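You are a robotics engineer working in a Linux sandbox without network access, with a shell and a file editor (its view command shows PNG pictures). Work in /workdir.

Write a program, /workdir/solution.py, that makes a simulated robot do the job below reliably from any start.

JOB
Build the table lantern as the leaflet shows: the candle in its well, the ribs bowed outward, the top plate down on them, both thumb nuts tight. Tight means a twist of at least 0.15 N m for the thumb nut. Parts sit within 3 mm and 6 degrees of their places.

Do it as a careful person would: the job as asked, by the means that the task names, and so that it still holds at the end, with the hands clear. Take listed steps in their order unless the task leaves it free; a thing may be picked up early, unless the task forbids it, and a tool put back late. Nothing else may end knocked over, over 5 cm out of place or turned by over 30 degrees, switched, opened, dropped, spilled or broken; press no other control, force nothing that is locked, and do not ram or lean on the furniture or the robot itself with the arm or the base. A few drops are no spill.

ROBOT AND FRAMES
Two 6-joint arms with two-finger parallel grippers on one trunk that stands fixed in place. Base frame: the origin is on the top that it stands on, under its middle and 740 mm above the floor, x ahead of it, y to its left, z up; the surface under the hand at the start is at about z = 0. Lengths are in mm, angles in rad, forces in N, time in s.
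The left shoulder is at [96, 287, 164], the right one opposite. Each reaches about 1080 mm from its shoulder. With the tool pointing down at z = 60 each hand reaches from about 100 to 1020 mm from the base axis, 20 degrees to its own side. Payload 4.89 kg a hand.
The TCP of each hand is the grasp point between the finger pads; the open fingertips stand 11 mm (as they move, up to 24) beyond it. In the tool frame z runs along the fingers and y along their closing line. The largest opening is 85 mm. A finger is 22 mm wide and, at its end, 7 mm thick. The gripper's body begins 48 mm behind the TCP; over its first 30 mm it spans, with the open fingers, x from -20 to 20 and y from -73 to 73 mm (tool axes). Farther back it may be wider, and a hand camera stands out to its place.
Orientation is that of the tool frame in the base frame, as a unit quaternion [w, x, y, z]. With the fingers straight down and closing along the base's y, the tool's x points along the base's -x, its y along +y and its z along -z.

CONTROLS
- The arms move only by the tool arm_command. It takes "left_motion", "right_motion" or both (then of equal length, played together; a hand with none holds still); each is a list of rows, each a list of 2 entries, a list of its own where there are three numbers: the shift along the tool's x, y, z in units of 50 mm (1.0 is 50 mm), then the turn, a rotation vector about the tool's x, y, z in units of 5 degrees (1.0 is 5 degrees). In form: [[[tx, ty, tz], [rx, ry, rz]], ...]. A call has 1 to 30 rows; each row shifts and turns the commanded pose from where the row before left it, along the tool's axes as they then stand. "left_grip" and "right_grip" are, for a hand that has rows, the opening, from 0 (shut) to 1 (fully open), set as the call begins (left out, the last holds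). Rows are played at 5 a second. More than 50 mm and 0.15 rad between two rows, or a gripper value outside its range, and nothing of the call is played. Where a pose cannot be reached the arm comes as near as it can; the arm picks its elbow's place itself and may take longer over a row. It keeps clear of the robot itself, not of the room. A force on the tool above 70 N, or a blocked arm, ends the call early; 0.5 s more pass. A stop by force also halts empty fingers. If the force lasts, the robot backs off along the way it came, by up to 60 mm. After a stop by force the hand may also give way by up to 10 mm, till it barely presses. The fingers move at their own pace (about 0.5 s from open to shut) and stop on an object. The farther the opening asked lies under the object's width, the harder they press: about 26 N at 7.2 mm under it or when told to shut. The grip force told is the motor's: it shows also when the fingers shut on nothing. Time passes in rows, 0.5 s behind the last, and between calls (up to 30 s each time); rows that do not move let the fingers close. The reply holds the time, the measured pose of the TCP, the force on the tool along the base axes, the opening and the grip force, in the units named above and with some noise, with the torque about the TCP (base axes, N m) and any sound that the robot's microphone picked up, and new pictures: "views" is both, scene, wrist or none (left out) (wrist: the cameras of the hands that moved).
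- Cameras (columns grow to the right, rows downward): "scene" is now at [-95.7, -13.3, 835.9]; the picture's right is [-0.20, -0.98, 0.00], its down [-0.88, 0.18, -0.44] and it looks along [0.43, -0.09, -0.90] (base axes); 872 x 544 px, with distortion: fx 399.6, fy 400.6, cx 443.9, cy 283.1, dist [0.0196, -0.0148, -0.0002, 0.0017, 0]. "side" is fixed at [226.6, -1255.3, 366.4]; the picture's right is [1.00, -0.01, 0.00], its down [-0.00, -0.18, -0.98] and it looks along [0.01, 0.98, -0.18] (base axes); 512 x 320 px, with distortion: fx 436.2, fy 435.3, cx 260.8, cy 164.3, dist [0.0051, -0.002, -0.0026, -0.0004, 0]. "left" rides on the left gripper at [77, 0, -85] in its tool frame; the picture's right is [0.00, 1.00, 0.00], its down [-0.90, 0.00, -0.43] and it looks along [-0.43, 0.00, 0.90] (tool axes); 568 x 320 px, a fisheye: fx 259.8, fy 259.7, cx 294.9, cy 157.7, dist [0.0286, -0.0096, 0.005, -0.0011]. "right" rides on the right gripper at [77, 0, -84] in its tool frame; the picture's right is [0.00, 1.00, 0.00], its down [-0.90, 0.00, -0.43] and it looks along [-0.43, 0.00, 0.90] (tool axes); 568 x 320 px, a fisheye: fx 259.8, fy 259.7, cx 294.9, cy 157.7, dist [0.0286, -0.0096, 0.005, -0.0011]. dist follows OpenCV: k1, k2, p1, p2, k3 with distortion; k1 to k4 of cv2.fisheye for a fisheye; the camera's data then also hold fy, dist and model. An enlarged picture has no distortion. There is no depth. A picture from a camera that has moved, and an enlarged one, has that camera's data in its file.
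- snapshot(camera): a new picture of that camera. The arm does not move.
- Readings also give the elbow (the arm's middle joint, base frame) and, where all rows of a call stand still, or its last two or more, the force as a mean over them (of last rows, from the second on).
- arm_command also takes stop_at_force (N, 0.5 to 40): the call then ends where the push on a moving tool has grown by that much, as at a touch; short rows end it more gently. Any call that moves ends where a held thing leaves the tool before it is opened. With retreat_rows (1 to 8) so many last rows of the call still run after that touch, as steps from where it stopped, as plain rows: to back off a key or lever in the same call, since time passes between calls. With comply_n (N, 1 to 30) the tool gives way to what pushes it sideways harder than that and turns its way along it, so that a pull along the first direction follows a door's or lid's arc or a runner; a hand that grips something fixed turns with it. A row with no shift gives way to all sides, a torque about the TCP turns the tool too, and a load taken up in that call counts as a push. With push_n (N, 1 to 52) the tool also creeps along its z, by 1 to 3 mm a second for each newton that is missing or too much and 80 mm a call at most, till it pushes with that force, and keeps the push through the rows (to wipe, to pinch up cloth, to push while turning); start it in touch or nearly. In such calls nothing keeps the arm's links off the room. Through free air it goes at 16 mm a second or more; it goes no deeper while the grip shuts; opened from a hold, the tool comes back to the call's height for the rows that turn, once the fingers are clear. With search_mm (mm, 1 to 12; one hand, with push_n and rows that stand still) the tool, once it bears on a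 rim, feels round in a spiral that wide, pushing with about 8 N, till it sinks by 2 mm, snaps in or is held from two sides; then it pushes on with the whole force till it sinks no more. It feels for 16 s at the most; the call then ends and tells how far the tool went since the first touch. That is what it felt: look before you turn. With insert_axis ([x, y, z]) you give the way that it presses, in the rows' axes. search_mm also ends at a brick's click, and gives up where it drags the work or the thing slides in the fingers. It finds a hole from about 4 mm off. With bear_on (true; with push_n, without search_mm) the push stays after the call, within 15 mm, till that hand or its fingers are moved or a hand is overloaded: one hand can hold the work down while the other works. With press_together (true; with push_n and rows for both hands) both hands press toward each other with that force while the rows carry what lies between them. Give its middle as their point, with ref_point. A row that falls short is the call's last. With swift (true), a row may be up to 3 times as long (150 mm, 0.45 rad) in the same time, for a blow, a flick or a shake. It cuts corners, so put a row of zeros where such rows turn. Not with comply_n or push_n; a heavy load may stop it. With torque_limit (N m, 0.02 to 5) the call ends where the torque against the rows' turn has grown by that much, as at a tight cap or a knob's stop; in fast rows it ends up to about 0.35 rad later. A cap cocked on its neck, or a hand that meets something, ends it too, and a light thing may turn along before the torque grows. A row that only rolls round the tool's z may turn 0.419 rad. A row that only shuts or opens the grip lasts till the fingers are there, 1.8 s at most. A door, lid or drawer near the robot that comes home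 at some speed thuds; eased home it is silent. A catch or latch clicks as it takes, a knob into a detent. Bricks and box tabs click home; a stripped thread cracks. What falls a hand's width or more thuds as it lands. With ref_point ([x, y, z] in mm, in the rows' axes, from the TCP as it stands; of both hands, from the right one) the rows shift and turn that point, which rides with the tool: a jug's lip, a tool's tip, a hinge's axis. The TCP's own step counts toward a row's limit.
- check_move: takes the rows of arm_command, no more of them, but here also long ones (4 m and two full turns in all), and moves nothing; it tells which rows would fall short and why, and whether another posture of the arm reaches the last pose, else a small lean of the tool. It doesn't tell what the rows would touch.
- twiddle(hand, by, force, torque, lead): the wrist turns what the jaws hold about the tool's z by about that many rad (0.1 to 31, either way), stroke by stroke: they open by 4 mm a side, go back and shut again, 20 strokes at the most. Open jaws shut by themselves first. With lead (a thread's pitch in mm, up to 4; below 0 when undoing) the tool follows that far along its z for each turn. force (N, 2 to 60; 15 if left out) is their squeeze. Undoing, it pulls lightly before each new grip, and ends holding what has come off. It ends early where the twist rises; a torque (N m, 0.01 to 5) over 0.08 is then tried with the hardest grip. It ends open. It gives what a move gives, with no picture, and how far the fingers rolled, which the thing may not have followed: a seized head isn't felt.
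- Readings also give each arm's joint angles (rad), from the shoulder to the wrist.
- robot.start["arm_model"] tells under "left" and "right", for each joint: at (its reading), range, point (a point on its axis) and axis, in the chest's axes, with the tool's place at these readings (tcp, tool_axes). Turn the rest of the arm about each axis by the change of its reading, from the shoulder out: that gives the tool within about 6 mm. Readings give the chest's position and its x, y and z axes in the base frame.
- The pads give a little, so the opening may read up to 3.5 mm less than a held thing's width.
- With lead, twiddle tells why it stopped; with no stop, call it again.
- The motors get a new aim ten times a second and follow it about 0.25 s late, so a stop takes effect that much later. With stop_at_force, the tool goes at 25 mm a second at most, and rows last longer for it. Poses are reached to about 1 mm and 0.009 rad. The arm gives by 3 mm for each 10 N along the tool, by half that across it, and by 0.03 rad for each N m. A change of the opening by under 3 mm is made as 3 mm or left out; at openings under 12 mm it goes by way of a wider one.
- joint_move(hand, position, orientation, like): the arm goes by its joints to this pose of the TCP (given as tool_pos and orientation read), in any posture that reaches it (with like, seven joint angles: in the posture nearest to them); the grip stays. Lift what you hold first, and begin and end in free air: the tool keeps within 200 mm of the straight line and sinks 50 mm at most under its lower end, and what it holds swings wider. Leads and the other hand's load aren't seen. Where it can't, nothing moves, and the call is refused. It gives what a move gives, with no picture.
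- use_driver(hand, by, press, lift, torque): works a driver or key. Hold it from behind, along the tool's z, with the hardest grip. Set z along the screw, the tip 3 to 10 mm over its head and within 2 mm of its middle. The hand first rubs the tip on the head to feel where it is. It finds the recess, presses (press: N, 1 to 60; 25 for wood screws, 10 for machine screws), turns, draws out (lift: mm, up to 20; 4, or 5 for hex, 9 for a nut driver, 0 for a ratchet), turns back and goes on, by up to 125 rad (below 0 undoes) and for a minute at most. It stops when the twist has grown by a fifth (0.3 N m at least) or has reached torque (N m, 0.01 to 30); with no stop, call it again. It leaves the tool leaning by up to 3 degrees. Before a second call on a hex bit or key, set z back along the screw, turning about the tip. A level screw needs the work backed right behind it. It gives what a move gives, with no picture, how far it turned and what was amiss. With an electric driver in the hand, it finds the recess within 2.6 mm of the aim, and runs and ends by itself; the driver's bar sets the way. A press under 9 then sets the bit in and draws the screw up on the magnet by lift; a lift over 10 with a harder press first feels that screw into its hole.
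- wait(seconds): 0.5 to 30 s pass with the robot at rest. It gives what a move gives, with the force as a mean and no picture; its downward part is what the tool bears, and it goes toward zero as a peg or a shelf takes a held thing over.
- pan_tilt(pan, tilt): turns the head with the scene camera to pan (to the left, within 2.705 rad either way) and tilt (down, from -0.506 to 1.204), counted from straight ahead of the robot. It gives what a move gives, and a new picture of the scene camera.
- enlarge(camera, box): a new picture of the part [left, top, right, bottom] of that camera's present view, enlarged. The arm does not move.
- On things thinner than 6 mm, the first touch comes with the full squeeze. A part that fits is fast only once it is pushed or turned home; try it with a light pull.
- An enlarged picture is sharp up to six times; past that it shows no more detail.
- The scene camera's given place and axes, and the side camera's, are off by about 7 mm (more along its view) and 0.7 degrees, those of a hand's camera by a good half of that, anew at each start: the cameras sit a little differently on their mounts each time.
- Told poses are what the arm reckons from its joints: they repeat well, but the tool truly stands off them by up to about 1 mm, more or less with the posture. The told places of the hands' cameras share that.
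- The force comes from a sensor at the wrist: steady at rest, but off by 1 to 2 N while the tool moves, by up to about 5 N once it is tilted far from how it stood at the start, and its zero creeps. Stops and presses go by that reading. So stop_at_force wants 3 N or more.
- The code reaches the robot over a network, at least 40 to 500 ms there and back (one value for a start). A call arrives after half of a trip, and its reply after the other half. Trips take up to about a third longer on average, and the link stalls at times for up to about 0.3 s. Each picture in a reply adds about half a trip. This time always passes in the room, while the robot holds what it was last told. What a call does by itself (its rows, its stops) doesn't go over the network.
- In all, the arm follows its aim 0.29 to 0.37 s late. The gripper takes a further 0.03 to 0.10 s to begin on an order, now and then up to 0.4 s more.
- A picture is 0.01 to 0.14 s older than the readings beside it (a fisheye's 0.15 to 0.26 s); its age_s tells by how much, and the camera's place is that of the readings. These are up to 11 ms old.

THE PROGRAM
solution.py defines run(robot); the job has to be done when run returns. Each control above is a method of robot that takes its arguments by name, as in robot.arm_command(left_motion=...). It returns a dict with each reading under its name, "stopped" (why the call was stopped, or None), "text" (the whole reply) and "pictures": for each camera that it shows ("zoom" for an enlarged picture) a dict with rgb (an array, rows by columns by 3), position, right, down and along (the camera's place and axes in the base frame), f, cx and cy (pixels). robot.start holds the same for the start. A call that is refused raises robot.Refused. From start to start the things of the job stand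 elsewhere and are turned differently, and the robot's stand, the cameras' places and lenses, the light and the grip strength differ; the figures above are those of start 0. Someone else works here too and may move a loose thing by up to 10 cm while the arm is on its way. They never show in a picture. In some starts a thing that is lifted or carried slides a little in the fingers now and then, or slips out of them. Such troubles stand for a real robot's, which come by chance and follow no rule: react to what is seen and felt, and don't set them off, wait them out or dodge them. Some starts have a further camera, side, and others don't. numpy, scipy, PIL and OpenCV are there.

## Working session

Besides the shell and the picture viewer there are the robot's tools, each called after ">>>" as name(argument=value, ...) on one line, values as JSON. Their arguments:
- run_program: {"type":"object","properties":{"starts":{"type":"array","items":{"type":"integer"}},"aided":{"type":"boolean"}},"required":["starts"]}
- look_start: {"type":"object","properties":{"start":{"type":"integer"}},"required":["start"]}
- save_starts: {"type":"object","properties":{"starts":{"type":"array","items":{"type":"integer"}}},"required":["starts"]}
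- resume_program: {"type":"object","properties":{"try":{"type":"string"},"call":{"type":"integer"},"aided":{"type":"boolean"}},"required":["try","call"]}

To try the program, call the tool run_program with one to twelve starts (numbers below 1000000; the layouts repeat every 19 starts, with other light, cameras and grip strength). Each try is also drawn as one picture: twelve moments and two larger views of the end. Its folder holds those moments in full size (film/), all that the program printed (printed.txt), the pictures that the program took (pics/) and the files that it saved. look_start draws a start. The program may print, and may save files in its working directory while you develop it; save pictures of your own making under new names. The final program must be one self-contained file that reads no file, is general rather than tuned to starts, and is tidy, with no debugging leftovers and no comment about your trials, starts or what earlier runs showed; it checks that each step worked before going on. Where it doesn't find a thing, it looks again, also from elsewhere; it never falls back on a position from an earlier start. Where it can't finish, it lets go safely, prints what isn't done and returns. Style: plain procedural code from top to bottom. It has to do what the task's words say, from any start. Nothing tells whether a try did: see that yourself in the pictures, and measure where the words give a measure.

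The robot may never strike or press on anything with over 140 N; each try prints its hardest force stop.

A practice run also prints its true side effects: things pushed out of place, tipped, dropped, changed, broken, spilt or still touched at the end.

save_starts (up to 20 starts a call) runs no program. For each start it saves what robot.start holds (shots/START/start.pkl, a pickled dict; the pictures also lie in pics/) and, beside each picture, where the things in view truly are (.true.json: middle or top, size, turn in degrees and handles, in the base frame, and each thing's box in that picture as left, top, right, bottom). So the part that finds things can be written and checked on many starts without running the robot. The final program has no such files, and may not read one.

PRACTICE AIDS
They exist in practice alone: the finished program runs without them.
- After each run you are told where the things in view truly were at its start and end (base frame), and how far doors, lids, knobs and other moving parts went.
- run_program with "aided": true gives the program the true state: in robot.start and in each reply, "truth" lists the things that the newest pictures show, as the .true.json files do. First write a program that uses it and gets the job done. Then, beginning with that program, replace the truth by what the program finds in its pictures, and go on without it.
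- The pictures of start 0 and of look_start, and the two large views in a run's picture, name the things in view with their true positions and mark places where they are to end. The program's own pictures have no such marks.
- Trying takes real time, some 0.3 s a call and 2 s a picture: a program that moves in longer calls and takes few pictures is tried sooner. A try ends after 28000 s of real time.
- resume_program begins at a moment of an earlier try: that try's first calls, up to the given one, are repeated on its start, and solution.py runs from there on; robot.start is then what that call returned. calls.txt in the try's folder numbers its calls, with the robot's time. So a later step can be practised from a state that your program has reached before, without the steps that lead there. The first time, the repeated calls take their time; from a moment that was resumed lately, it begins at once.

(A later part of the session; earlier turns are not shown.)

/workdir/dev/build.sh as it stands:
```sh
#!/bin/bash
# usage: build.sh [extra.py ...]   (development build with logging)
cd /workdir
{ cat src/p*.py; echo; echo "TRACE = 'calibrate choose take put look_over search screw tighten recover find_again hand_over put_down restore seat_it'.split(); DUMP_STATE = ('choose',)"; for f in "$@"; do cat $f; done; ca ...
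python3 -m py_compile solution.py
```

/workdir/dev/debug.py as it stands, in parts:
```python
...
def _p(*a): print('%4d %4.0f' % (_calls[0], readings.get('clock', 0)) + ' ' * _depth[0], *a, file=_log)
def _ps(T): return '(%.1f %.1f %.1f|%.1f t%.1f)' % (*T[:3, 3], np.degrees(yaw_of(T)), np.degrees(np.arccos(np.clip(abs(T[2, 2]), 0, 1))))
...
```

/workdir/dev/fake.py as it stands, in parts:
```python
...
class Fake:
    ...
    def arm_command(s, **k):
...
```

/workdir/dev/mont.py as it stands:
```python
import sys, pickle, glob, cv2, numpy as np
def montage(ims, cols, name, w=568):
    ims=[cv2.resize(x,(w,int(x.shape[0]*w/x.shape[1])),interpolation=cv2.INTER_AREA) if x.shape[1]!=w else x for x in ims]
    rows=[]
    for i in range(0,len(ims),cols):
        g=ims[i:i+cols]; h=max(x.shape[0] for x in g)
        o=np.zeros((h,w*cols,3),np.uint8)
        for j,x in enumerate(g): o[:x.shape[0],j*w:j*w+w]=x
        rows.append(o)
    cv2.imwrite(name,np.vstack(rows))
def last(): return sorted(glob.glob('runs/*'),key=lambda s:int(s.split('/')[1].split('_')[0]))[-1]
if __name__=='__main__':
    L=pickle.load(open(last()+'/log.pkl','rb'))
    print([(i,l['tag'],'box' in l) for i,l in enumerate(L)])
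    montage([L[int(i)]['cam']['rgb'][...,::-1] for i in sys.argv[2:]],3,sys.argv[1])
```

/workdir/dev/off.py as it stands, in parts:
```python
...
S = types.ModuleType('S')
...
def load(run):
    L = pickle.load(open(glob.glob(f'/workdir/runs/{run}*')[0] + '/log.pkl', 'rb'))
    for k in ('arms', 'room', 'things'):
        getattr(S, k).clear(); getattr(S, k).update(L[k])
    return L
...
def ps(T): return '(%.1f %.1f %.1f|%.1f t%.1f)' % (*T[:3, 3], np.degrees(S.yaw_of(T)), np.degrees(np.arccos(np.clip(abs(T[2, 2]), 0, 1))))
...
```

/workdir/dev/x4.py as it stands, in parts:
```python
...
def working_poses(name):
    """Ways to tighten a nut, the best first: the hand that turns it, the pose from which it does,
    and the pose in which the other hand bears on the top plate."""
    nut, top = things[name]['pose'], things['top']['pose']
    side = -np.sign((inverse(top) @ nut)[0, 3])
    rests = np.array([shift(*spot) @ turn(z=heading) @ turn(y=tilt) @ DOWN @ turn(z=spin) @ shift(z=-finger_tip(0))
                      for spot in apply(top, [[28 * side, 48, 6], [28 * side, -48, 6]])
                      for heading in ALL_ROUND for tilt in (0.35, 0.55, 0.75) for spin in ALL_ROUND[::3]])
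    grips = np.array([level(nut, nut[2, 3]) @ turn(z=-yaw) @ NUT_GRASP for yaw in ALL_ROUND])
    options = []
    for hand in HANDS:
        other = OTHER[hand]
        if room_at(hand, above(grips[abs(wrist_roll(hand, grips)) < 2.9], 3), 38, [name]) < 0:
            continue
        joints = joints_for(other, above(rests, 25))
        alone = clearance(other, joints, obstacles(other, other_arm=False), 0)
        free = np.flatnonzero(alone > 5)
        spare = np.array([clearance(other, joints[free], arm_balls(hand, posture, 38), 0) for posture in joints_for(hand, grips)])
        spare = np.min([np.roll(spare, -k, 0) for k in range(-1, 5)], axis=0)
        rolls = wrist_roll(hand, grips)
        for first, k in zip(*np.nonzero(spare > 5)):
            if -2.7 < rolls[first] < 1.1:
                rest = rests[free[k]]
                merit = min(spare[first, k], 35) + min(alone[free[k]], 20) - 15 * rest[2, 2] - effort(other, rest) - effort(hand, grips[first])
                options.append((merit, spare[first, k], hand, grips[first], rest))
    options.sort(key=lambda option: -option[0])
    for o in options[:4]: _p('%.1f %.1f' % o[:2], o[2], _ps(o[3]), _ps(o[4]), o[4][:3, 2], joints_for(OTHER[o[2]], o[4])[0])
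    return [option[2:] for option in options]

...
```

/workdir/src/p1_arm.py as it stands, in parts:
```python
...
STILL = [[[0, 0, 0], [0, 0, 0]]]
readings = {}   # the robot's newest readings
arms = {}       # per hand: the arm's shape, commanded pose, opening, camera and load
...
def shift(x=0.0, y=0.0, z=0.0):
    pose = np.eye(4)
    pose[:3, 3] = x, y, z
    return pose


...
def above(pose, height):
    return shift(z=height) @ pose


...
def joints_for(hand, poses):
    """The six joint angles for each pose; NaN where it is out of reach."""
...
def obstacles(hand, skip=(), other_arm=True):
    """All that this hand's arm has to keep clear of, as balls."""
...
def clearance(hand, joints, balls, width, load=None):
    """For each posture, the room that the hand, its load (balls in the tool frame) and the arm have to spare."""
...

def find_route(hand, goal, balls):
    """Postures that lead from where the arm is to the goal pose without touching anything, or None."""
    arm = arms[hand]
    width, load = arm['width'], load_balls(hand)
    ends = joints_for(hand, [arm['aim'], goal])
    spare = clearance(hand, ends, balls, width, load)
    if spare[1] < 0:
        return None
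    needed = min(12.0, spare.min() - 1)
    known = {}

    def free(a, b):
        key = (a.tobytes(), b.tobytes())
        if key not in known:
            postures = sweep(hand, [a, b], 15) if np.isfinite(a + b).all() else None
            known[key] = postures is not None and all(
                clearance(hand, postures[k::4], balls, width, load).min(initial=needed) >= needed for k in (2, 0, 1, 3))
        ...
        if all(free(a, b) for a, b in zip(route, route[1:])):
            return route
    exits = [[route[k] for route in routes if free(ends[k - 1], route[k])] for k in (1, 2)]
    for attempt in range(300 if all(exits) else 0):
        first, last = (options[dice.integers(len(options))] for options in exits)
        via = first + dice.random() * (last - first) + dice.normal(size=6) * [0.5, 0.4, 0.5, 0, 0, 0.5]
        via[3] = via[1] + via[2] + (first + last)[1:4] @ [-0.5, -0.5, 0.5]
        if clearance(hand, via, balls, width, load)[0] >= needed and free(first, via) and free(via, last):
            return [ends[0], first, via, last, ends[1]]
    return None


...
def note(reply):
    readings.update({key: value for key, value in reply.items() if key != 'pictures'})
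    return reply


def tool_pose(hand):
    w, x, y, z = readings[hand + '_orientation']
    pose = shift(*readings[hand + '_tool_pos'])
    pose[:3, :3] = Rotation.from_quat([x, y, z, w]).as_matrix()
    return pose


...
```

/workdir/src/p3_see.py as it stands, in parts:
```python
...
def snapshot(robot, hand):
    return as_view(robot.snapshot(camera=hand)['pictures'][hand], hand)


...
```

>>> resume_program(try="025_start0", call=321, aided=true)

```text
start 0: the program ran to its end; ended at 643 s after 6 calls; force stops 0; side effects: none; picture: runs/027_start0/film.png
truly, at the start (base frame, mm): lantern base middle [242.0, 20.0, 78.0], turned -153.0 degrees; electric candle middle [393.0, 296.0, 35.0], turned 33.0 degrees; lantern rib middle [270.0, 226.0, 75.0], turned 90.0 degrees; lantern rib middle [315.0, 226.0, 75.0], turned 90.0 degrees; lantern rib middle [360.0, 226.0, 75.0], turned 90.0 degrees; lantern rib middle [270.0, -127.0, 75.0], turned -90.0 degrees; lantern rib middle [315.0, -127.0, 75.0], turned -90.0 degrees; lantern rib middle [360.0, -127.0, 75.0], turned -90.0 degrees; top plate middle [242.0, -310.0, 24.0], turned 177.0 degrees; thumb nut middle [170.0, 161.0, 8.0], turned -126.0 degrees; thumb nut middle [184.0, 228.0, 8.0], turned -90.0 degrees; leaflet middle [543.0, -7.0, 133.0], turned -87.0 degrees
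truly, at the end (base frame, mm): lantern base middle [240.0, 20.0, 78.0], turned -153.0 degrees; electric candle middle [242.0, 20.0, 41.0], turned 75.0 degrees; lantern rib middle [186.0, 23.0, 75.0], turned 176.0 degrees; lantern rib middle [271.0, 66.0, 75.0], turned 56.0 degrees; lantern rib middle [216.0, 69.0, 75.0], turned 116.0 degrees; lantern rib middle [265.0, -29.0, 75.0], turned -63.0 degrees; lantern rib middle [211.0, -25.0, 75.0], turned -123.0 degrees; lantern rib middle [295.0, 17.0, 75.0], turned -3.0 degrees; top plate middle [241.0, 20.0, 162.0], turned 27.0 degrees; thumb nut middle [170.0, 161.0, 8.0], turned -126.0 degrees; thumb nut middle [289.0, 44.0, 151.0], turned 18.0 degrees; leaflet middle [543.0, -7.0, 133.0], turned -87.0 degrees
<run_path>.Trouble: the left arm has no free way
```

```bash
cd /workdir; cat $(ls -d runs/* | tail -1)/log.txt | cut -c1-260
```

```text
 287    0 restore 
 290  629 fit#0 top 0.90 (241.1 19.2 138.1|26.9 t0.2) [-1.68  0.07 -0.29] [ 0.08 -0.02 -0.29]
 290  629 47.6 21.2 right (289.0 43.9 171.8|-15.0 t0.0) (181.8 49.3 164.7|-180.0 t31.5) [ 0.52 -0.   -0.85] [ 1.21 -0.16  2.37  2.42  2.08  1.16]
 290  629 47.5 21.7 left (289.0 43.9 171.8|135.0 t0.0) (231.4 -47.3 164.9|-120.0 t31.5) [ 0.26  0.45 -0.85] [ 0.69 -0.34  2.58  2.76  1.39 -0.31]
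 290  629 47.4 21.2 right (289.0 43.9 171.8|15.0 t0.0) (181.8 49.3 164.7|-180.0 t31.5) [ 0.52 -0.   -0.85] [ 1.21 -0.16  2.37  2.42  2.08  1.16]
 290  629 47.2 21.7 left (289.0 43.9 171.8|105.0 t0.0) (231.4 -47.3 164.9|-120.0 t31.5) [ 0.26  0.45 -0.85] [ 0.69 -0.34  2.58  2.76  1.39 -0.31]
Traceback (most recent call last):
  File "solution.py", line 1392, in run
    try: _run(_Robot(robot))
  File "solution.py", line 1291, in run
    travel(robot, other, above(rest, 25))
  File "solution.py", line 367, in travel
    raise Trouble(f'the {hand} arm has no free way')
<run_path>.Trouble: the left arm has no free way

 293  642 end; real 17 cpu 4
```

```bash
cd /workdir; cat > dev/t1.py <<'EOF'
import sys; sys.path.insert(0,'/workdir/dev')
from off import *
L=load('027'); S._p=print; S._ps=ps
exec(open('/workdir/dev/x4.py').read(), S.__dict__)
hand,grip,rest=S.working_poses('nut 1')[0]
for h in S.HANDS: print(h, ps(S.arms[h]['aim']), S.joints_for(h,S.arms[h]['aim']), S.arms[h]['width'])
balls=S.obstacles('left')
for z in (0,25,50,100,150,200,300):
    j=S.joints_for('left',S.above(rest,z)); print(z,j,S.clearance('left',j,balls,0), S.clearance('left',j,S.obstacles('left',other_arm=False),0))
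for z in (0,25,50,100,150,200,300):
    j=S.joints_for('left',S.above(rest,25)@S.shift(z=-z)); print(z,j,S.clearance('left',j,balls,0), S.clearance('left',j,S.obstacles('left',other_arm=False),0))
EOF
python3 dev/t1.py
```

```text
49.7 21.2 right (289.0 43.9 171.8|-15.0 t0.0) (181.8 49.3 164.7|-180.0 t31.5) [ 0.52 -0.   -0.85] [ 1.21 -0.16  2.37  2.42  2.08  1.16]
49.4 21.2 right (289.0 43.9 171.8|15.0 t0.0) (181.8 49.3 164.7|-180.0 t31.5) [ 0.52 -0.   -0.85] [ 1.21 -0.16  2.37  2.42  2.08  1.16]
49.1 23.6 right (289.0 43.9 171.8|-15.0 t0.0) (180.1 57.6 161.8|150.0 t43.0) [ 0.59 -0.34 -0.73] [ 1.15 -0.2   2.65  3.1   1.98  0.49]
48.8 23.6 right (289.0 43.9 171.8|15.0 t0.0) (180.1 57.6 161.8|150.0 t43.0) [ 0.59 -0.34 -0.73] [ 1.15 -0.2   2.65  3.1   1.98  0.49]
left (-39.2 202.7 652.2|-174.3 t0.0) [[ 1.4  -0.3   0.9   0.6   1.57  1.5 ]] 0.0
right (289.0 43.9 211.8|-15.0 t0.0) [[ 0.85  0.07  1.85  1.92  1.57 -2.03]] 38.4
0 [[ 1.21 -0.16  2.37  2.42  2.08  1.16]] [-2.14] [-2.14]
25 [[ 1.21 -0.2   2.33  2.33  2.08  1.16]] [18.42] [18.42]
50 [[ 1.21 -0.24  2.28  2.25  2.08  1.16]] [20.49] [20.49]
100 [[ 1.21 -0.3   2.18  2.09  2.08  1.16]] [18.54] [18.54]
150 [[ 1.21 -0.33  2.07  1.95  2.08  1.16]] [6.07] [6.07]
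200 [[ 1.21 -0.35  1.95  1.82  2.08  1.16]] [1.09] [1.09]
300 [[ 1.21 -0.32  1.68  1.57  2.08  1.16]] [0.38] [9.19]
0 [[ 1.21 -0.2   2.33  2.33  2.08  1.16]] [18.42] [18.42]
25 [[ 1.25 -0.24  2.28  2.24  2.09  1.2 ]] [8.44] [8.44]
50 [[ 1.29 -0.27  2.24  2.14  2.1   1.24]] [-0.87] [-0.87]
100 [[ 1.36 -0.31  2.14  1.96  2.11  1.32]] [-16.56] [-16.56]
150 [[ 1.43 -0.32  2.02  1.79  2.11  1.41]] [-32.33] [-32.33]
200 [[ 1.5  -0.31  1.9   1.63  2.12  1.49]] [-40.56] [-40.56]
300 [[ 1.64 -0.24  1.61  1.32  2.12  1.66]] [-46.06] [-46.06]
```

```bash
cd /workdir; python3 - <<'EOF'
import re
p='dev/x4.py'; s=open(p).read()
s=s.replace("""        alone = clearance(other, joints, obstacles(other, other_arm=False), 0)
""","""        alone = np.min([clearance(other, joints_for(other, above(rests, rise)), obstacles(other, other_arm=False), 0) for rise in (25, 200)], axis=0)
""")
open(p,'w').write(s)
p='src/p1_arm.py'; s=open(p).read()
s=s.replace('''def find_route(hand, goal, balls):
    """Postures that lead from where the arm is to the goal pose without touching anything, or None."""''','''def find_route(hand, goal, balls, margin=12.0):
    """Postures that lead from where the arm is to the goal pose without touching anything, or None."""''')
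s=s.replace("needed = min(12.0, spare.min() - 1)","needed = min(margin, spare.min() - 1)")
s=s.replace('''            return [ends[0], first, via, last, ends[1]]
    return None''','''            return [ends[0], first, via, last, ends[1]]
    return find_route(hand, goal, balls, 3.0) if needed > 3 else None''')
open(p,'w').write(s)
EOF
dev/build.sh dev/state.py dev/x4.py
```

```text
(no output)
```

>>> resume_program(try="025_start0", call=321, aided=true)

```text
start 0: the program ran to its end; ended at 715 s after 57 calls; force stops 0; side effects: ln top is still touched; ln nut1 is still touched; picture: runs/028_start0/film.png
truly, at the start (base frame, mm): lantern base middle [242.0, 20.0, 78.0], turned -153.0 degrees; electric candle middle [393.0, 296.0, 35.0], turned 33.0 degrees; lantern rib middle [270.0, 226.0, 75.0], turned 90.0 degrees; lantern rib middle [315.0, 226.0, 75.0], turned 90.0 degrees; lantern rib middle [360.0, 226.0, 75.0], turned 90.0 degrees; lantern rib middle [270.0, -127.0, 75.0], turned -90.0 degrees; lantern rib middle [315.0, -127.0, 75.0], turned -90.0 degrees; lantern rib middle [360.0, -127.0, 75.0], turned -90.0 degrees; top plate middle [242.0, -310.0, 24.0], turned 177.0 degrees; thumb nut middle [170.0, 161.0, 8.0], turned -126.0 degrees; thumb nut middle [184.0, 228.0, 8.0], turned -90.0 degrees; leaflet middle [543.0, -7.0, 133.0], turned -87.0 degrees
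truly, at the end (base frame, mm): lantern base middle [243.0, 20.0, 78.0], turned -155.0 degrees; electric candle middle [244.0, 20.0, 41.0], turned 73.0 degrees; lantern rib middle [188.0, 25.0, 75.0], turned 175.0 degrees; lantern rib middle [274.0, 65.0, 75.0], turned 55.0 degrees; lantern rib middle [219.0, 70.0, 75.0], turned 114.0 degrees; lantern rib middle [265.0, -29.0, 75.0], turned -65.0 degrees; lantern rib middle [211.0, -25.0, 75.0], turned -125.0 degrees; lantern rib middle [297.0, 16.0, 75.0], turned -5.0 degrees; top plate middle [243.0, 20.0, 162.0], turned 25.0 degrees; thumb nut middle [170.0, 161.0, 8.0], turned -126.0 degrees; thumb nut middle [291.0, 43.0, 151.0], turned -20.0 degrees; leaflet middle [543.0, -7.0, 133.0], turned -87.0 degrees
```

```bash
cd /workdir; cat $(ls -d runs/* | tail -1)/log.txt | cut -c1-260
```

```text
 287    0 restore 
 290  629 fit#0 top 0.88 (241.1 19.2 138.0|26.9 t0.2) [-1.68  0.08 -0.3 ] [ 0.08 -0.02 -0.28]
 290  629 47.5 21.7 left (289.0 43.9 171.8|135.0 t0.0) (231.4 -47.3 164.9|-120.0 t31.5) [ 0.26  0.45 -0.85] [ 0.69 -0.34  2.58  2.76  1.39 -0.31]
 290  629 47.2 21.7 left (289.0 43.9 171.8|105.0 t0.0) (231.4 -47.3 164.9|-120.0 t31.5) [ 0.26  0.45 -0.85] [ 0.69 -0.34  2.58  2.76  1.39 -0.31]
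 290  629 46.7 23.6 left (289.0 43.9 171.8|165.0 t0.0) (229.5 -50.6 161.9|60.0 t43.0) [ 0.34  0.59 -0.73] [ 0.62 -0.32  2.74  3.12  1.28  2.82]
 290  629 46.4 23.6 left (289.0 43.9 171.8|135.0 t0.0) (229.5 -50.6 161.9|60.0 t43.0) [ 0.34  0.59 -0.73] [ 0.62 -0.32  2.74  3.12  1.28  2.82]
 296  653 play right {'stop_at_force': 5} (231.6 -47.6 169.7|-120.0 t31.5) short [ 0.15 -0.33 12.83] F [0.0, 2.9, -1.5] w 0.0 stopped in row 13 (right hand): the force on the tool changed by as much as was asked; the commanded pose now lies on the row's line, 
 300  657 bears (231.7 -47.8 169.5|-120.0 t31.6) F [-0.9, 1.1, 5.3] [-0.2, -0.1, 0.5] T [-0.07, -0.06, -0.08] w 0.0 [('top p', 27.0, [241.0, 20.0, 162.0]), ('thumb', 18.0, [289.0, 44.0, 151.0])] 
 302  659 fit#1 nut 0.73 (288.7 44.2 144.2|-11.4 t0.0) [-0.27  0.26 -0.56] [  0.02   0.01 -11.39]
 302  659 fit#2 nut 0.74 (288.7 44.1 144.2|17.6 t0.0) [-0.21  0.27 -0.62] [0.01 0.   7.56]
 302  659 fit#3 nut 0.74 (288.7 44.1 144.2|18.1 t0.0) [-0.16  0.32 -0.59] [ 0.02  0.01 -1.89]
 305  663 gripped (288.8 44.4 171.3|122.8 t0.3) F [1.0, 1.6, 0.5] [0.0, 2.2, 4.4] T [0.0] w 25.2 [('top p', 27.0, [241.0, 20.0, 162.0]), ('thumb', 18.0, [289.0, 45.0, 151.0])] 
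 308  667 tighten (288.9 44.1 171.3|112.6 t0.2) F [0.1, 0.2, 0.3] [0.3, 2.8, 4.5] T [0.05, 0.04] w 25.2 [('top p', 27.0, [241.0, 20.0, 162.0]), ('thumb', 8.0, [289.0, 44.0, 151.0])] 
 311  671 tighten (289.0 43.9 171.3|102.8 t0.3) F [-0.3, -0.1, 0.2] [-0.2, 2.4, 4.4] T [0.08, 0.06] w 25.2 [('top p', 27.0, [241.0, 20.0, 162.0]), ('thumb', 0.0, [289.0, 44.0, 151.0])] 
 314  674 tighten (289.0 43.8 171.2|92.6 t0.3) F [-0.3, 0.3, 0.2] [0.0, 2.8, 4.6] T [0.05, 0.04] w 25.2 [('top p', 27.0, [241.0, 20.0, 162.0]), ('thumb', -10.0, [289.0, 44.0, 151.0])] 
 317  678 tighten (289.6 44.0 171.2|83.4 t0.2) F [0.9, 0.1, 0.5] [-2.6, 2.4, 5.1] T [0.28, 0.24] w 25.2 [('top p', 26.0, [241.0, 20.0, 162.0]), ('thumb', -19.0, [289.0, 44.0, 151.0])] 
 320  682 tighten (289.2 44.3 170.7|73.2 t0.4) F [3.8, 2.2, 0.2] [-2.8, 2.4, 5.2] T [0.18, 0.19] w 26.1 [('top p', 26.0, [241.0, 20.0, 162.0]), ('thumb', -19.0, [289.0, 44.0, 151.0])] 
 323  686 tighten (288.8 44.1 170.7|62.7 t0.3) F [1.9, 1.0, -1.0] [-2.3, 1.3, 5.6] T [0.08, 0.04] w 25.5 [('top p', 27.0, [241.0, 20.0, 162.0]), ('thumb', -18.0, [289.0, 44.0, 152.0])] 
 326  690 tighten (289.1 44.3 171.1|53.0 t0.4) F [3.2, -0.5, 0.1] [-2.7, 1.9, 5.7] T [0.32, 0.31] w 25.2 [('top p', 26.0, [241.0, 20.0, 163.0]), ('thumb', -19.0, [289.0, 44.0, 152.0])] 
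 329  694 tighten (288.9 44.0 171.1|42.8 t0.2) F [1.5, 0.7, 0.2] [-2.5, 1.9, 5.3] T [0.17, 0.11] w 26.1 [('top p', 26.0, [241.0, 20.0, 163.0]), ('thumb', -19.0, [289.0, 44.0, 153.0])] 
 332  698 tighten (288.9 44.4 171.2|32.6 t0.1) F [1.0, 1.1, 0.3] [-1.6, 2.3, 5.1] T [0.03, 0.01] w 25.5 [('top p', 27.0, [241.0, 20.0, 163.0]), ('thumb', -18.0, [289.0, 44.0, 153.0])] 
 335  702 tighten (289.2 44.0 170.8|23.1 t0.1) F [1.8, -1.9, -0.1] [-1.0, 4.2, 4.9] T [0.29, 0.24] w 25.2 [('top p', 26.0, [242.0, 20.0, 162.0]), ('thumb', -19.0, [290.0, 44.0, 152.0])] 
 338  707 fit#4 nut 0.72 (290.8 43.5 144.0|10.8 t0.1) [ 1.74 -1.17 -0.18] [ 0.07  0.05 -6.73]
 338  707 fit#5 nut 0.71 (290.7 43.6 144.0|39.8 t0.1) [ 1.5  -1.43 -0.14] [ 0.07  0.03 12.23]
 338  707 fit#6 nut 0.71 (290.7 43.5 144.0|40.4 t0.1) [ 1.23 -1.68 -0.17] [0.08 0.02 2.83]
 341  711 gripped (291.0 44.0 171.5|145.6 t0.3) F [1.2, 1.4, 1.2] [0.4, 3.0, 4.3] T [-0.01] w 25.2 [('top p', 26.0, [242.0, 21.0, 162.0]), ('thumb', -19.0, [291.0, 44.0, 151.0])] 
 342  711 arm_command {'torque_limit': 0.22} left joints allow a turn about the tool's z of: [3.142, -2.967]|stopped in row 3 (left hand): the torque grew by the amount asked; the commanded pose is now the measured one
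 344  715 tighten (291.0 43.4 171.4|143.6 t0.3) F [1.0, 1.1, 0.3] [0.2, 2.4, -1.5] T [-0.14, -0.1] w 25.2 [('top p', 25.0, [243.0, 20.0, 162.0]), ('thumb', -20.0, [291.0, 43.0, 151.0])] stopped in row 3 (left hand): the torque grew by the amount 
 344  715 end; real 347 cpu 5
```

```bash
cd /workdir; sed -n 336,342p runs/028_start0/calls.txt; cat > dev/x5.py <<'EOF'
def run(robot):
    hand = 'left'
    def step(deg, **k):
        note(robot.arm_command(**{hand + '_motion': [[[0, 0, 0], [0, 0, deg / 5]]]}, **k))
        _p(deg, _ps(tool_pose(hand)), 'F', readings[hand + '_ft_force'], readings['right_ft_force'], 'T', readings[hand + '_wrist_torque'][2], 'w', readings[hand + '_width'], readings['text'].count('\n'))
        return readings[hand + '_wrist_torque'][2]
    def truth():
        _p([x for x in robot.snapshot(camera=hand)['truth'] if x['name'] == 'top plate' or (x['name'] == 'thumb nut' and x['centre'][2] > 100)])
    for k in range(3): step(8)
    for k in range(15):
        if step(2) > 0.22: break
    truth()
    note(robot.arm_command(**{hand + '_motion': STILL * 2, hand + '_grip': 38 / 85}))
    step(-3)
    note(robot.arm_command(**{hand + '_motion': STILL * 2, hand + '_grip': 0}))
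    for k in range(8):
        step(-2)
    truth()
EOF
dev/build.sh dev/x5.py
```

```text
336 659.8 s enlarge
337 661.8 s arm_command
338 663.4 s arm_command
339 663.8 s snapshot
340 665.6 s arm_command
341 667.0 s wait
342 667.4 s snapshot
```

>>> resume_program(try="028_start0", call=339, aided=true)

```text
start 0: the program ran to its end; ended at 695 s after 24 calls; force stops 0; side effects: ln top is still touched; ln nut1 is still touched; picture: runs/029_start0/film.png
truly, at the start (base frame, mm): lantern base middle [242.0, 20.0, 78.0], turned -153.0 degrees; electric candle middle [393.0, 296.0, 35.0], turned 33.0 degrees; lantern rib middle [270.0, 226.0, 75.0], turned 90.0 degrees; lantern rib middle [315.0, 226.0, 75.0], turned 90.0 degrees; lantern rib middle [360.0, 226.0, 75.0], turned 90.0 degrees; lantern rib middle [270.0, -127.0, 75.0], turned -90.0 degrees; lantern rib middle [315.0, -127.0, 75.0], turned -90.0 degrees; lantern rib middle [360.0, -127.0, 75.0], turned -90.0 degrees; top plate middle [242.0, -310.0, 24.0], turned 177.0 degrees; thumb nut middle [170.0, 161.0, 8.0], turned -126.0 degrees; thumb nut middle [184.0, 228.0, 8.0], turned -90.0 degrees; leaflet middle [543.0, -7.0, 133.0], turned -87.0 degrees
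truly, at the end (base frame, mm): lantern base middle [240.0, 21.0, 78.0], turned -153.0 degrees; electric candle middle [241.0, 20.0, 41.0], turned 75.0 degrees; lantern rib middle [186.0, 23.0, 75.0], turned 177.0 degrees; lantern rib middle [270.0, 66.0, 75.0], turned 57.0 degrees; lantern rib middle [215.0, 69.0, 75.0], turned 116.0 degrees; lantern rib middle [265.0, -28.0, 75.0], turned -63.0 degrees; lantern rib middle [211.0, -26.0, 75.0], turned -123.0 degrees; lantern rib middle [295.0, 18.0, 75.0], turned -3.0 degrees; top plate middle [240.0, 20.0, 162.0], turned 28.0 degrees; thumb nut middle [170.0, 161.0, 8.0], turned -126.0 degrees; thumb nut middle [288.0, 45.0, 151.0], turned -17.0 degrees; leaflet middle [543.0, -7.0, 133.0], turned -87.0 degrees
```

```bash
cd /workdir; cat $(ls -d runs/* | tail -1)/log.txt | cut -c1-700
```

```text
   1  665 8 (288.9 44.4 171.4|114.8 t0.3) F [0.8, 0.8, 0.6] [0.3, 2.7, 4.4] T 0.04 w 25.2 20
   2  667 8 (289.1 43.9 171.3|106.6 t0.3) F [0.4, -1.0, 0.4] [0.2, 2.9, 4.3] T 0.06 w 25.2 20
   3  668 8 (289.1 43.9 171.2|98.6 t0.3) F [-0.4, 0.5, 0.7] [-0.3, 2.5, 4.6] T 0.06 w 25.2 20
   4  669 2 (289.1 43.9 171.2|96.6 t0.3) F [0.2, 0.2, 0.3] [0.0, 2.3, 4.6] T 0.05 w 25.2 20
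   5  670 2 (289.1 43.9 171.2|94.8 t0.2) F [0.0, 0.0, 0.5] [-0.2, 2.5, 4.9] T 0.07 w 25.2 20
   6  672 2 (289.1 43.9 171.2|92.8 t0.3) F [-0.2, 0.4, 0.8] [-0.4, 2.3, 4.7] T 0.07 w 25.2 20
   7  673 2 (289.1 43.9 171.2|91.0 t0.3) F [-0.1, 0.1, 0.3] [-0.5, 2.4, 4.9] T 0.11 w 25.2 20
   8  674 2 (289.2 43.9 171.2|88.5 t0.1) F [0.1, 0.0, 0.2] [-1.1, 2.0, 5.1] T 0.08 w 25.2 20
   9  676 2 (289.2 43.9 171.2|86.7 t0.1) F [0.2, 0.5, 0.4] [-1.1, 2.4, 4.8] T 0.09 w 25.2 20
  10  677 2 (289.2 43.9 171.2|84.9 t0.1) F [-0.5, 0.4, 0.6] [-1.5, 2.2, 5.1] T 0.1 w 25.2 20
  11  678 2 (289.5 44.0 171.2|83.4 t0.3) F [0.8, 0.0, 0.1] [-1.9, 2.6, 5.1] T 0.3 w 25.2 20
  12  678 [{'name': 'top plate', 'centre': [241.0, 20.0, 162.0], 'size': [152.0, 132.0, 48.0], 'yaw': 26.0, 'tilt': 0, 'foot_top_z': [138.0, 186.0]}, {'name': 'thumb nut', 'centre': [289.0, 44.0, 151.0], 'size': [26.0, 26.0, 15.0], 'yaw': -19.0, 'tilt': 0, 'foot_top_z': [144.0, 159.0]}]
  14  682 -3 (288.5 44.2 171.3|85.4 t0.2) F [0.1, -0.1, 0.7] [-1.3, 2.6, 4.8] T 0.0 w 38.4 20
  16  685 -2 (288.9 44.3 171.6|87.2 t0.3) F [0.1, -0.3, 0.1] [-1.1, 2.0, 4.8] T -0.19 w 25.2 20
  17  686 -2 (288.8 44.4 171.6|89.4 t0.3) F [-0.3, 0.2, 0.0] [-0.7, 2.0, 4.6] T -0.27 w 25.2 20
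  18  688 -2 (288.6 44.4 171.6|91.0 t0.3) F [-0.6, 0.4, 0.0] [-0.1, 2.1, 4.5] T -0.34 w 25.2 20
  19  689 -2 (288.4 44.4 171.6|93.3 t0.2) F [-3.2, 0.8, 0.2] [0.0, 2.4, 4.6] T -0.29 w 25.5 20
  20  690 -2 (288.4 44.3 171.6|94.9 t0.2) F [-0.1, 0.0, 0.1] [0.0, 2.0, 4.9] T -0.27 w 25.5 20
  21  692 -2 (288.5 44.2 171.6|97.2 t0.2) F [-2.8, 0.8, 0.5] [0.5, 2.5, 4.7] T -0.24 w 26.1 20
  22  693 -2 (288.5 44.2 171.5|99.2 t0.2) F [-0.1, 0.2, 0.0] [0.2, 2.1, 4.8] T -0.23 w 26.1 20
  23  694 -2 (288.5 44.2 171.5|101.1 t0.2) F [0.1, 0.3, 0.3] [0.4, 2.3, 4.6] T -0.19 w 26.1 20
  24  694 [{'name': 'top plate', 'centre': [240.0, 20.0, 162.0], 'size': [152.0, 132.0, 48.0], 'yaw': 28.0, 'tilt': 0, 'foot_top_z': [138.0, 186.0]}, {'name': 'thumb nut', 'centre': [288.0, 45.0, 151.0], 'size': [26.0, 26.0, 15.0], 'yaw': -17.0, 'tilt': 0, 'foot_top_z': [144.0, 159.0]}]
  24  694 end; real 150 cpu 1
```

```bash
cd /workdir; cat > dev/x5.py <<'EOF'
def run(robot):
    hand = 'left'
    def truth():
        _p([(x['yaw'], x['centre']) for x in robot.snapshot(camera=hand)['truth'] if x['name'] == 'top plate' or (x['name'] == 'thumb nut' and x['centre'][2] > 100)])
    for k in range(2):
        note(robot.twiddle(hand=hand, by=1.5, lead=0.8, torque=0.25, force=60))
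        _p(_ps(tool_pose(hand)), 'F', readings[hand + '_ft_force'], readings['right_ft_force'], 'T', readings[hand + '_wrist_torque'][2], 'w', readings[hand + '_width'])
        truth()
EOF
dev/build.sh dev/x5.py
```

```text
(no output)
```

>>> resume_program(try="028_start0", call=339, aided=true)

```text
start 0: the program ran to its end; ended at 695 s after 4 calls; force stops 0; side effects: ln top is still touched; picture: runs/030_start0/film.png
truly, at the start (base frame, mm): lantern base middle [242.0, 20.0, 78.0], turned -153.0 degrees; electric candle middle [393.0, 296.0, 35.0], turned 33.0 degrees; lantern rib middle [270.0, 226.0, 75.0], turned 90.0 degrees; lantern rib middle [315.0, 226.0, 75.0], turned 90.0 degrees; lantern rib middle [360.0, 226.0, 75.0], turned 90.0 degrees; lantern rib middle [270.0, -127.0, 75.0], turned -90.0 degrees; lantern rib middle [315.0, -127.0, 75.0], turned -90.0 degrees; lantern rib middle [360.0, -127.0, 75.0], turned -90.0 degrees; top plate middle [242.0, -310.0, 24.0], turned 177.0 degrees; thumb nut middle [170.0, 161.0, 8.0], turned -126.0 degrees; thumb nut middle [184.0, 228.0, 8.0], turned -90.0 degrees; leaflet middle [543.0, -7.0, 133.0], turned -87.0 degrees
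truly, at the end (base frame, mm): lantern base middle [242.0, 20.0, 78.0], turned -154.0 degrees; electric candle middle [243.0, 20.0, 41.0], turned 74.0 degrees; lantern rib middle [187.0, 24.0, 75.0], turned 176.0 degrees; lantern rib middle [272.0, 65.0, 75.0], turned 56.0 degrees; lantern rib middle [218.0, 69.0, 75.0], turned 115.0 degrees; lantern rib middle [265.0, -29.0, 75.0], turned -64.0 degrees; lantern rib middle [211.0, -25.0, 75.0], turned -124.0 degrees; lantern rib middle [296.0, 16.0, 75.0], turned -4.0 degrees; top plate middle [242.0, 20.0, 162.0], turned 26.0 degrees; thumb nut middle [170.0, 161.0, 8.0], turned -126.0 degrees; thumb nut middle [290.0, 44.0, 151.0], turned -19.0 degrees; leaflet middle [543.0, -7.0, 133.0], turned -87.0 degrees
```

```bash
cd /workdir; cat $(ls -d runs/* | tail -1)/log.txt | cut -c1-700
```

```text
   1    0 twiddle {'hand': 'left', 'by': 1.5, 'lead': 0.8, 'torque': 0.25, 'force': 60} fingers rolled: 0.663|strokes: 2|stopped: the twist at the wrist rose to the torque asked for
   1  679 (289.4 44.2 169.8|115.0 t0.3) F [-0.1, 0.1, 0.5] [-0.7, 2.3, 5.5] T 0.01 w 38.4
   2  679 [(26.0, [241.0, 20.0, 162.0]), (-19.0, [289.0, 44.0, 151.0])]
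   3  679 twiddle {'hand': 'left', 'by': 1.5, 'lead': 0.8, 'torque': 0.25, 'force': 60} fingers rolled: 0.0|strokes: 2|stopped: the twist at the wrist rose to the torque asked for
   3  694 (289.8 44.7 169.7|113.0 t0.4) F [0.2, 0.4, 0.6] [-0.6, 2.6, 5.6] T -0.01 w 38.4
   4  694 [(26.0, [242.0, 20.0, 162.0]), (-19.0, [290.0, 44.0, 151.0])]
   4  694 end; real 143 cpu 1
```

```bash
cd /workdir; stat -c '%y %n' runs/008_*/log.txt runs/010_*/log.txt | sort | cut -c12-19,36- | tr '\n' ' '; for r in runs/010_*; do tail -1 $r/log.txt; done; cat runs/018_start0/log.txt | sed -n '/put/,$p' | head -60 | cut -c1-200
```

```text
00:19:32 runs/010_start18/log.txt 00:19:34 runs/010_start12/log.txt 00:19:35 runs/010_start4/log.txt 00:19:35 runs/010_start13/log.txt 00:19:45 runs/010_start1/log.txt 00:19:48 runs/010_start14/log.txt 00:19:50 runs/010_start10/log.txt 00:19:51 runs/010_start2/log.txt 00:20:01 runs/010_start17/log.txt 00:20:20 runs/010_start6/log.txt [[ 0.399 -0.028  1.591  1.562  1.571 -2.568]] [0.401, -0.026, 0.0, 1.587, 1.559, 1.574, -2.562] 34.8
[[ 0.399 -0.028  1.591  1.563  1.571 -2.568]] [0.398, -0.03, 0.0, 1.593, 1.566, 1.571, -2.569] 38.7
[[ 0.399 -0.029  1.591  1.562  1.571 -2.568]] [0.401, -0.026, 0.0, 1.588, 1.559, 1.574, -2.566] 39.2
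[[ 0.399 -0.029  1.592  1.563  1.571 -2.568]] [0.4, -0.028, 0.0, 1.59, 1.56, 1.573, -2.562] 36.7
[[ 0.399 -0.029  1.591  1.563  1.571 -2.568]] [0.398, -0.03, 0.0, 1.592, 1.562, 1.569, -2.574] 37.4
[[ 0.399 -0.029  1.592  1.563  1.571 -2.568]] [0.4, -0.026, 0.0, 1.59, 1.56, 1.571, -2.566] 39.3
[[ 0.399 -0.029  1.591  1.563  1.571 -2.568]] [0.4, -0.026, 0.0, 1.588, 1.559, 1.574, -2.567] 33.6
[[ 0.4   -0.028  1.591  1.562  1.571 -2.568]] [0.4, -0.03, 0.0, 1.592, 1.562, 1.573, -2.569] 39.3
[[ 0.399 -0.029  1.591  1.562  1.571 -2.568]] [0.398, -0.028, 0.0, 1.588, 1.56, 1.571, -2.567] 37.4
[[ 0.4   -0.029  1.591  1.563  1.571 -2.568]] [0.398, -0.028, 0.0, 1.588, 1.56, 1.571, -2.569] 35.2
  50  104 put  right (0.0 0.0 6.0|15.0 t0.0)
  52  108   load#12 candle 0.81 (first 0.80) (236.4 12.6 63.8|42.0 t0.3) [ 0.01 -0.02  0.  ] [-0.   -0.01  0.01] 
  53  108  fit#13 base 1.00 (241.8 19.1 -0.2|27.1 t0.0) [-0.17 -1.   -0.18] [-0.04  0.01  0.12]
  55  112   load#14 candle 0.81 (first 0.81) (241.4 19.1 26.4|42.0 t0.2) [-0.01 -0.04  0.03] [-0.02  0.04  0.  ] 
  56  112  fit#15 base 0.96 (242.0 19.2 -0.1|27.1 t0.1) [0.17 0.01 0.08] [-0.03  0.03  0.01]
  58  116   load#16 candle 0.80 (first 0.79) (241.3 19.1 20.2|42.0 t0.3) [ 0.05  0.02 -0.05] [ 0.03 -0.02  0.01] 
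  60  122  play right {'stop_at_force': 6} (242.6 19.2 46.5|-32.9 t0.2) short [-0.06 -0.05  8.73] F [0.2, -0.2, 0.6] w 38.1 stopped in row 13 (right hand): the force on the tool changed by as much as 
  61  122   load#17 candle 0.64 (first 0.63) (242.3 19.3 6.5|42.0 t0.2) [-0.08 -0.01  0.09] [-0.08  0.08  0.  ] 
  65  129  fit#18 base 1.00 (242.0 19.1 0.1|27.1 t0.1) [-0.01 -0.08  0.25] [-0.    0.01 -0.01]
  66  129  fit#19 candle 0.89 (242.8 19.0 6.6|42.1 t0.3) [ 0.5  -0.61  0.48] [-0.2  -0.07  0.05]
  66  129 choose [rib 1 rib 2 rib 3 rib 4 rib 5 rib 6] [(41.6 24.0 18.0|30.0 t0.0) (0.0 48.0 18.0|90.0 t0.0) (-41.6 24.0 18.0|150.0 t0.0)]
  66  129  -> [rib 2 right (20.0 0.0 105.0|180.0 t0.0) 1]
  69  135 fit#20 rib 0.71 (359.8 219.5 18.1|90.0 t0.1) [-0.92  0.4   0.07] [0.06 0.09 0.38]
  69  135 take  right rib 2 (20.0 0.0 105.0|180.0 t0.0)
  71  140  play right {'stop_at_force': 10} (359.7 239.9 122.7|-90.2 t0.3) short [-0.15  0.36 -0.37] F [0.0, -0.3, 0.2] w 16.5 
  73  142   load#21 rib 0.90 (first 0.90) (359.8 219.5 18.3|90.0 t0.4) [-0.27 -0.43  0.3 ] [-0.39  0.23  0.05] 
  75  147 put  right (0.0 48.0 18.0|90.0 t0.0)
  77  151   load#22 rib 0.96 (first 0.96) (211.3 57.9 75.2|117.1 t0.3) [-0.1   0.12 -0.02] [0.09 0.06 0.14] 
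  78  151  fit#23 base 0.97 (242.2 19.0 0.2|27.1 t0.1) [ 0.11 -0.22  0.08] [0.   0.01 0.04]
  80  154   load#24 rib 0.87 (first 0.47) (218.1 63.6 34.2|117.1 t1.9) [ 2.7   0.07 -4.39] [ 0.03 -1.92  0.09] SLID
  81  154  fit#25 base 0.99 (242.0 19.0 0.1|27.1 t0.1) [-0.15  0.11 -0.11] [-0.02  0.   -0.01]
  83  157   load#26 rib 0.89 (first 0.89) (219.3 61.7 32.4|117.2 t0.2) [-0.   -0.01 -0.03] [-0.    0.01  0.06] 
  85  163  play right {'stop_at_force': 6} (210.9 80.8 126.8|-62.9 t2.1) short [-0.38  0.04  9.03] F [0.3, -0.7, 0.9] w 6.0 stopped in row 13 (right hand): the force on the tool changed by as much as 
  86  163   load#27 rib 0.88 (first 0.88) (220.2 61.6 18.4|117.2 t0.3) [-0.01  0.15  0.05] [ 0.09  0.   -0.02] 
  90  169  fit#28 base 0.97 (241.9 18.7 0.4|27.1 t0.1) [-0.25 -0.17  0.28] [-0.01 -0.    0.  ]
  91  169  fit#29 rib 0.90 (220.0 61.3 18.5|117.4 t0.8) [-0.18  0.1   0.16] [0.74 0.04 0.24]
  91  169 choose [rib 1 rib 3 rib 4 rib 5 rib 6] [(41.6 24.0 18.0|30.0 t0.0) (-41.6 24.0 18.0|150.0 t0.0)]
  91  169  -> [rib 4 right (20.0 0.0 105.0|180.0 t0.0) 1]
  94  174 fit#30 rib 0.75 (270.2 219.5 18.1|90.0 t0.1) [-0.29  0.43  0.08] [0.06 0.1  0.07]
  94  174 take  right rib 4 (20.0 0.0 105.0|180.0 t0.0)
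  96  179  play right {'stop_at_force': 10} (270.5 239.1 123.1|-89.9 t0.3) short [ 0.34 -0.44  0.02] F [-0.6, -0.4, 0.0] w 16.8 
  98  181   load#31 rib 0.90 (first 0.90) (269.9 219.4 18.1|90.1 t0.3) [-0.27 -0.05  0.02] [0.22 0.11 0.18] 
 100  186 put  right (-41.6 24.0 18.0|150.0 t0.0)
 102  191   load#32 rib 0.95 (first 0.95) (193.7 12.0 75.3|177.2 t0.2) [ 0.11  0.03 -0.05] [ 0.02 -0.04 -0.  ] 
 103  191  fit#33 base 0.97 (242.0 18.8 0.1|27.1 t0.1) [ 0.14  0.02 -0.35] [-0.02 -0.01  0.01]
 105  195   load#34 rib 0.95 (first 0.95) (194.7 21.5 38.3|177.2 t0.2) [-0.    0.   -0.04] [0.   0.   0.01] 
 106  195  fit#35 base 0.98 (241.9 19.0 0.1|27.1 t0.1) [0.05 0.25 0.04] [-0.01 -0.01  0.  ]
 108  197   load#36 rib 0.95 (first 0.95) (194.7 21.3 32.0|177.2 t0.1) [-0.01  0.    0.01] [0.   0.01 0.  ] 
 110  203  play right {'stop_at_force': 6} (174.9 23.0 123.3|-2.9 t0.1) short [0.84 0.07 8.32] F [0.6, -0.4, 0.4] w 6.0 stopped in row 13 (right hand): the force on the tool changed by as much as was 
 111  203   load#37 rib 0.96 (first 0.96) (194.0 21.6 18.0|177.1 t0.2) [-0.01  0.36  0.02] [ 0.23  0.02 -0.02] 
 115  209  fit#38 base 0.94 (242.1 18.8 0.1|27.1 t0.1) [ 0.05 -0.32  0.03] [ 0.   -0.   -0.04]
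 116  209  fit#39 rib 0.88 (194.0 21.3 18.2|177.0 t0.1) [ 0.2  -0.06  0.1 ] [-0.01 -0.01 -0.05]
 116  209 choose [rib 1 rib 3 rib 5 rib 6] [(41.6 24.0 18.0|30.0 t0.0)]
 116  209  -> [rib 3 right (20.0 0.0 105.0|180.0 t0.0) 0]
 119  216 fit#40 rib 0.75 (315.2 219.5 18.1|90.0 t0.1) [-0.28  0.19  0.07] [ 0.04  0.1  -0.38]
 119  216 take  right rib 3 (20.0 0.0 105.0|180.0 t0.0)
 121  221  play right {'stop_at_force': 10} (314.7 239.4 123.5|-89.9 t0.1) short [-0.49 -0.12  0.43] F [0.1, -0.4, -0.2] w 16.8 
 123  223   load#41 rib 0.91 (first 0.91) (314.7 219.7 18.2|90.1 t0.1) [-0.11 -0.22  0.23] [-0.07  0.15  0.16] 
 125  228 put  right (41.6 24.0 18.0|30.0 t0.0)
 127  230   load#42 rib 0.95 (first 0.95) (260.0 64.3 74.8|56.9 t0.1) [-0.07 -0.01 -0.01] [-0.01  0.06  0.04] 
 128  230  fit#43 base 0.98 (242.1 19.1 0.2|27.1 t0.1) [0.1  0.32 0.12] [0.01 0.03 0.02]
 130  233   load#44 rib 0.93 (first 0.93) (268.3 59.6 38.4|57.0 t0.1) [ 0.   -0.01  0.02] [-0.01  0.01  0.02] 
 131  233  fit#45 base 0.96 (242.4 19.1 0.0|27.1 t0.2) [ 0.3  -0.22 -0.19] [0.   0.03 0.01]
 133  236   load#46 rib 0.93 (first 0.93) (268.0 59.6 32.2|57.0 t0.1) [-0.02 -0.    0.02] [0.   0.   0.01] 
 134  240  play right {'stop_at_force': 6} (279.1 76.2 123.5|-123.1 t0.3) short [-0.12  0.1   8.21] F [0.1, -0.1, 0.6] w 6.0 stopped in row 14 (right hand): the force on the tool changed by as much as
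 135  240   load#47 rib 0.95 (first 0.95) (268.2 59.7 18.1|57.0 t0.1) [-0.01 -0.03 -0.01] [-0.02  0.03  0.03] 
 139  246  fit#48 base 0.95 (242.1 18.9 0.3|27.1 t0.2) [-0.39  0.01  0.24] [0.01 0.02 0.01]
 140  246  fit#49 rib 0.87 (268.2 59.6 18.1|57.1 t0.2) [ 0.27  0.13 -0.05] [ 0.02  0.04 -0.03]
 140  246 choose [rib 1 rib 5 rib 6] [(-41.6 -24.0 18.0|-150.0 t0.0) (-0.0 -48.0 18.0|-90.0 t0.0) (41.6 -24.0 18.0|-30.0 t0.0)]
 140  246  -> [rib 6 left (20.0 0.0 105.0|180.0 t0.0) 1]stat: cannot statx 'runs/008_*/log.txt': No such file or directory
```

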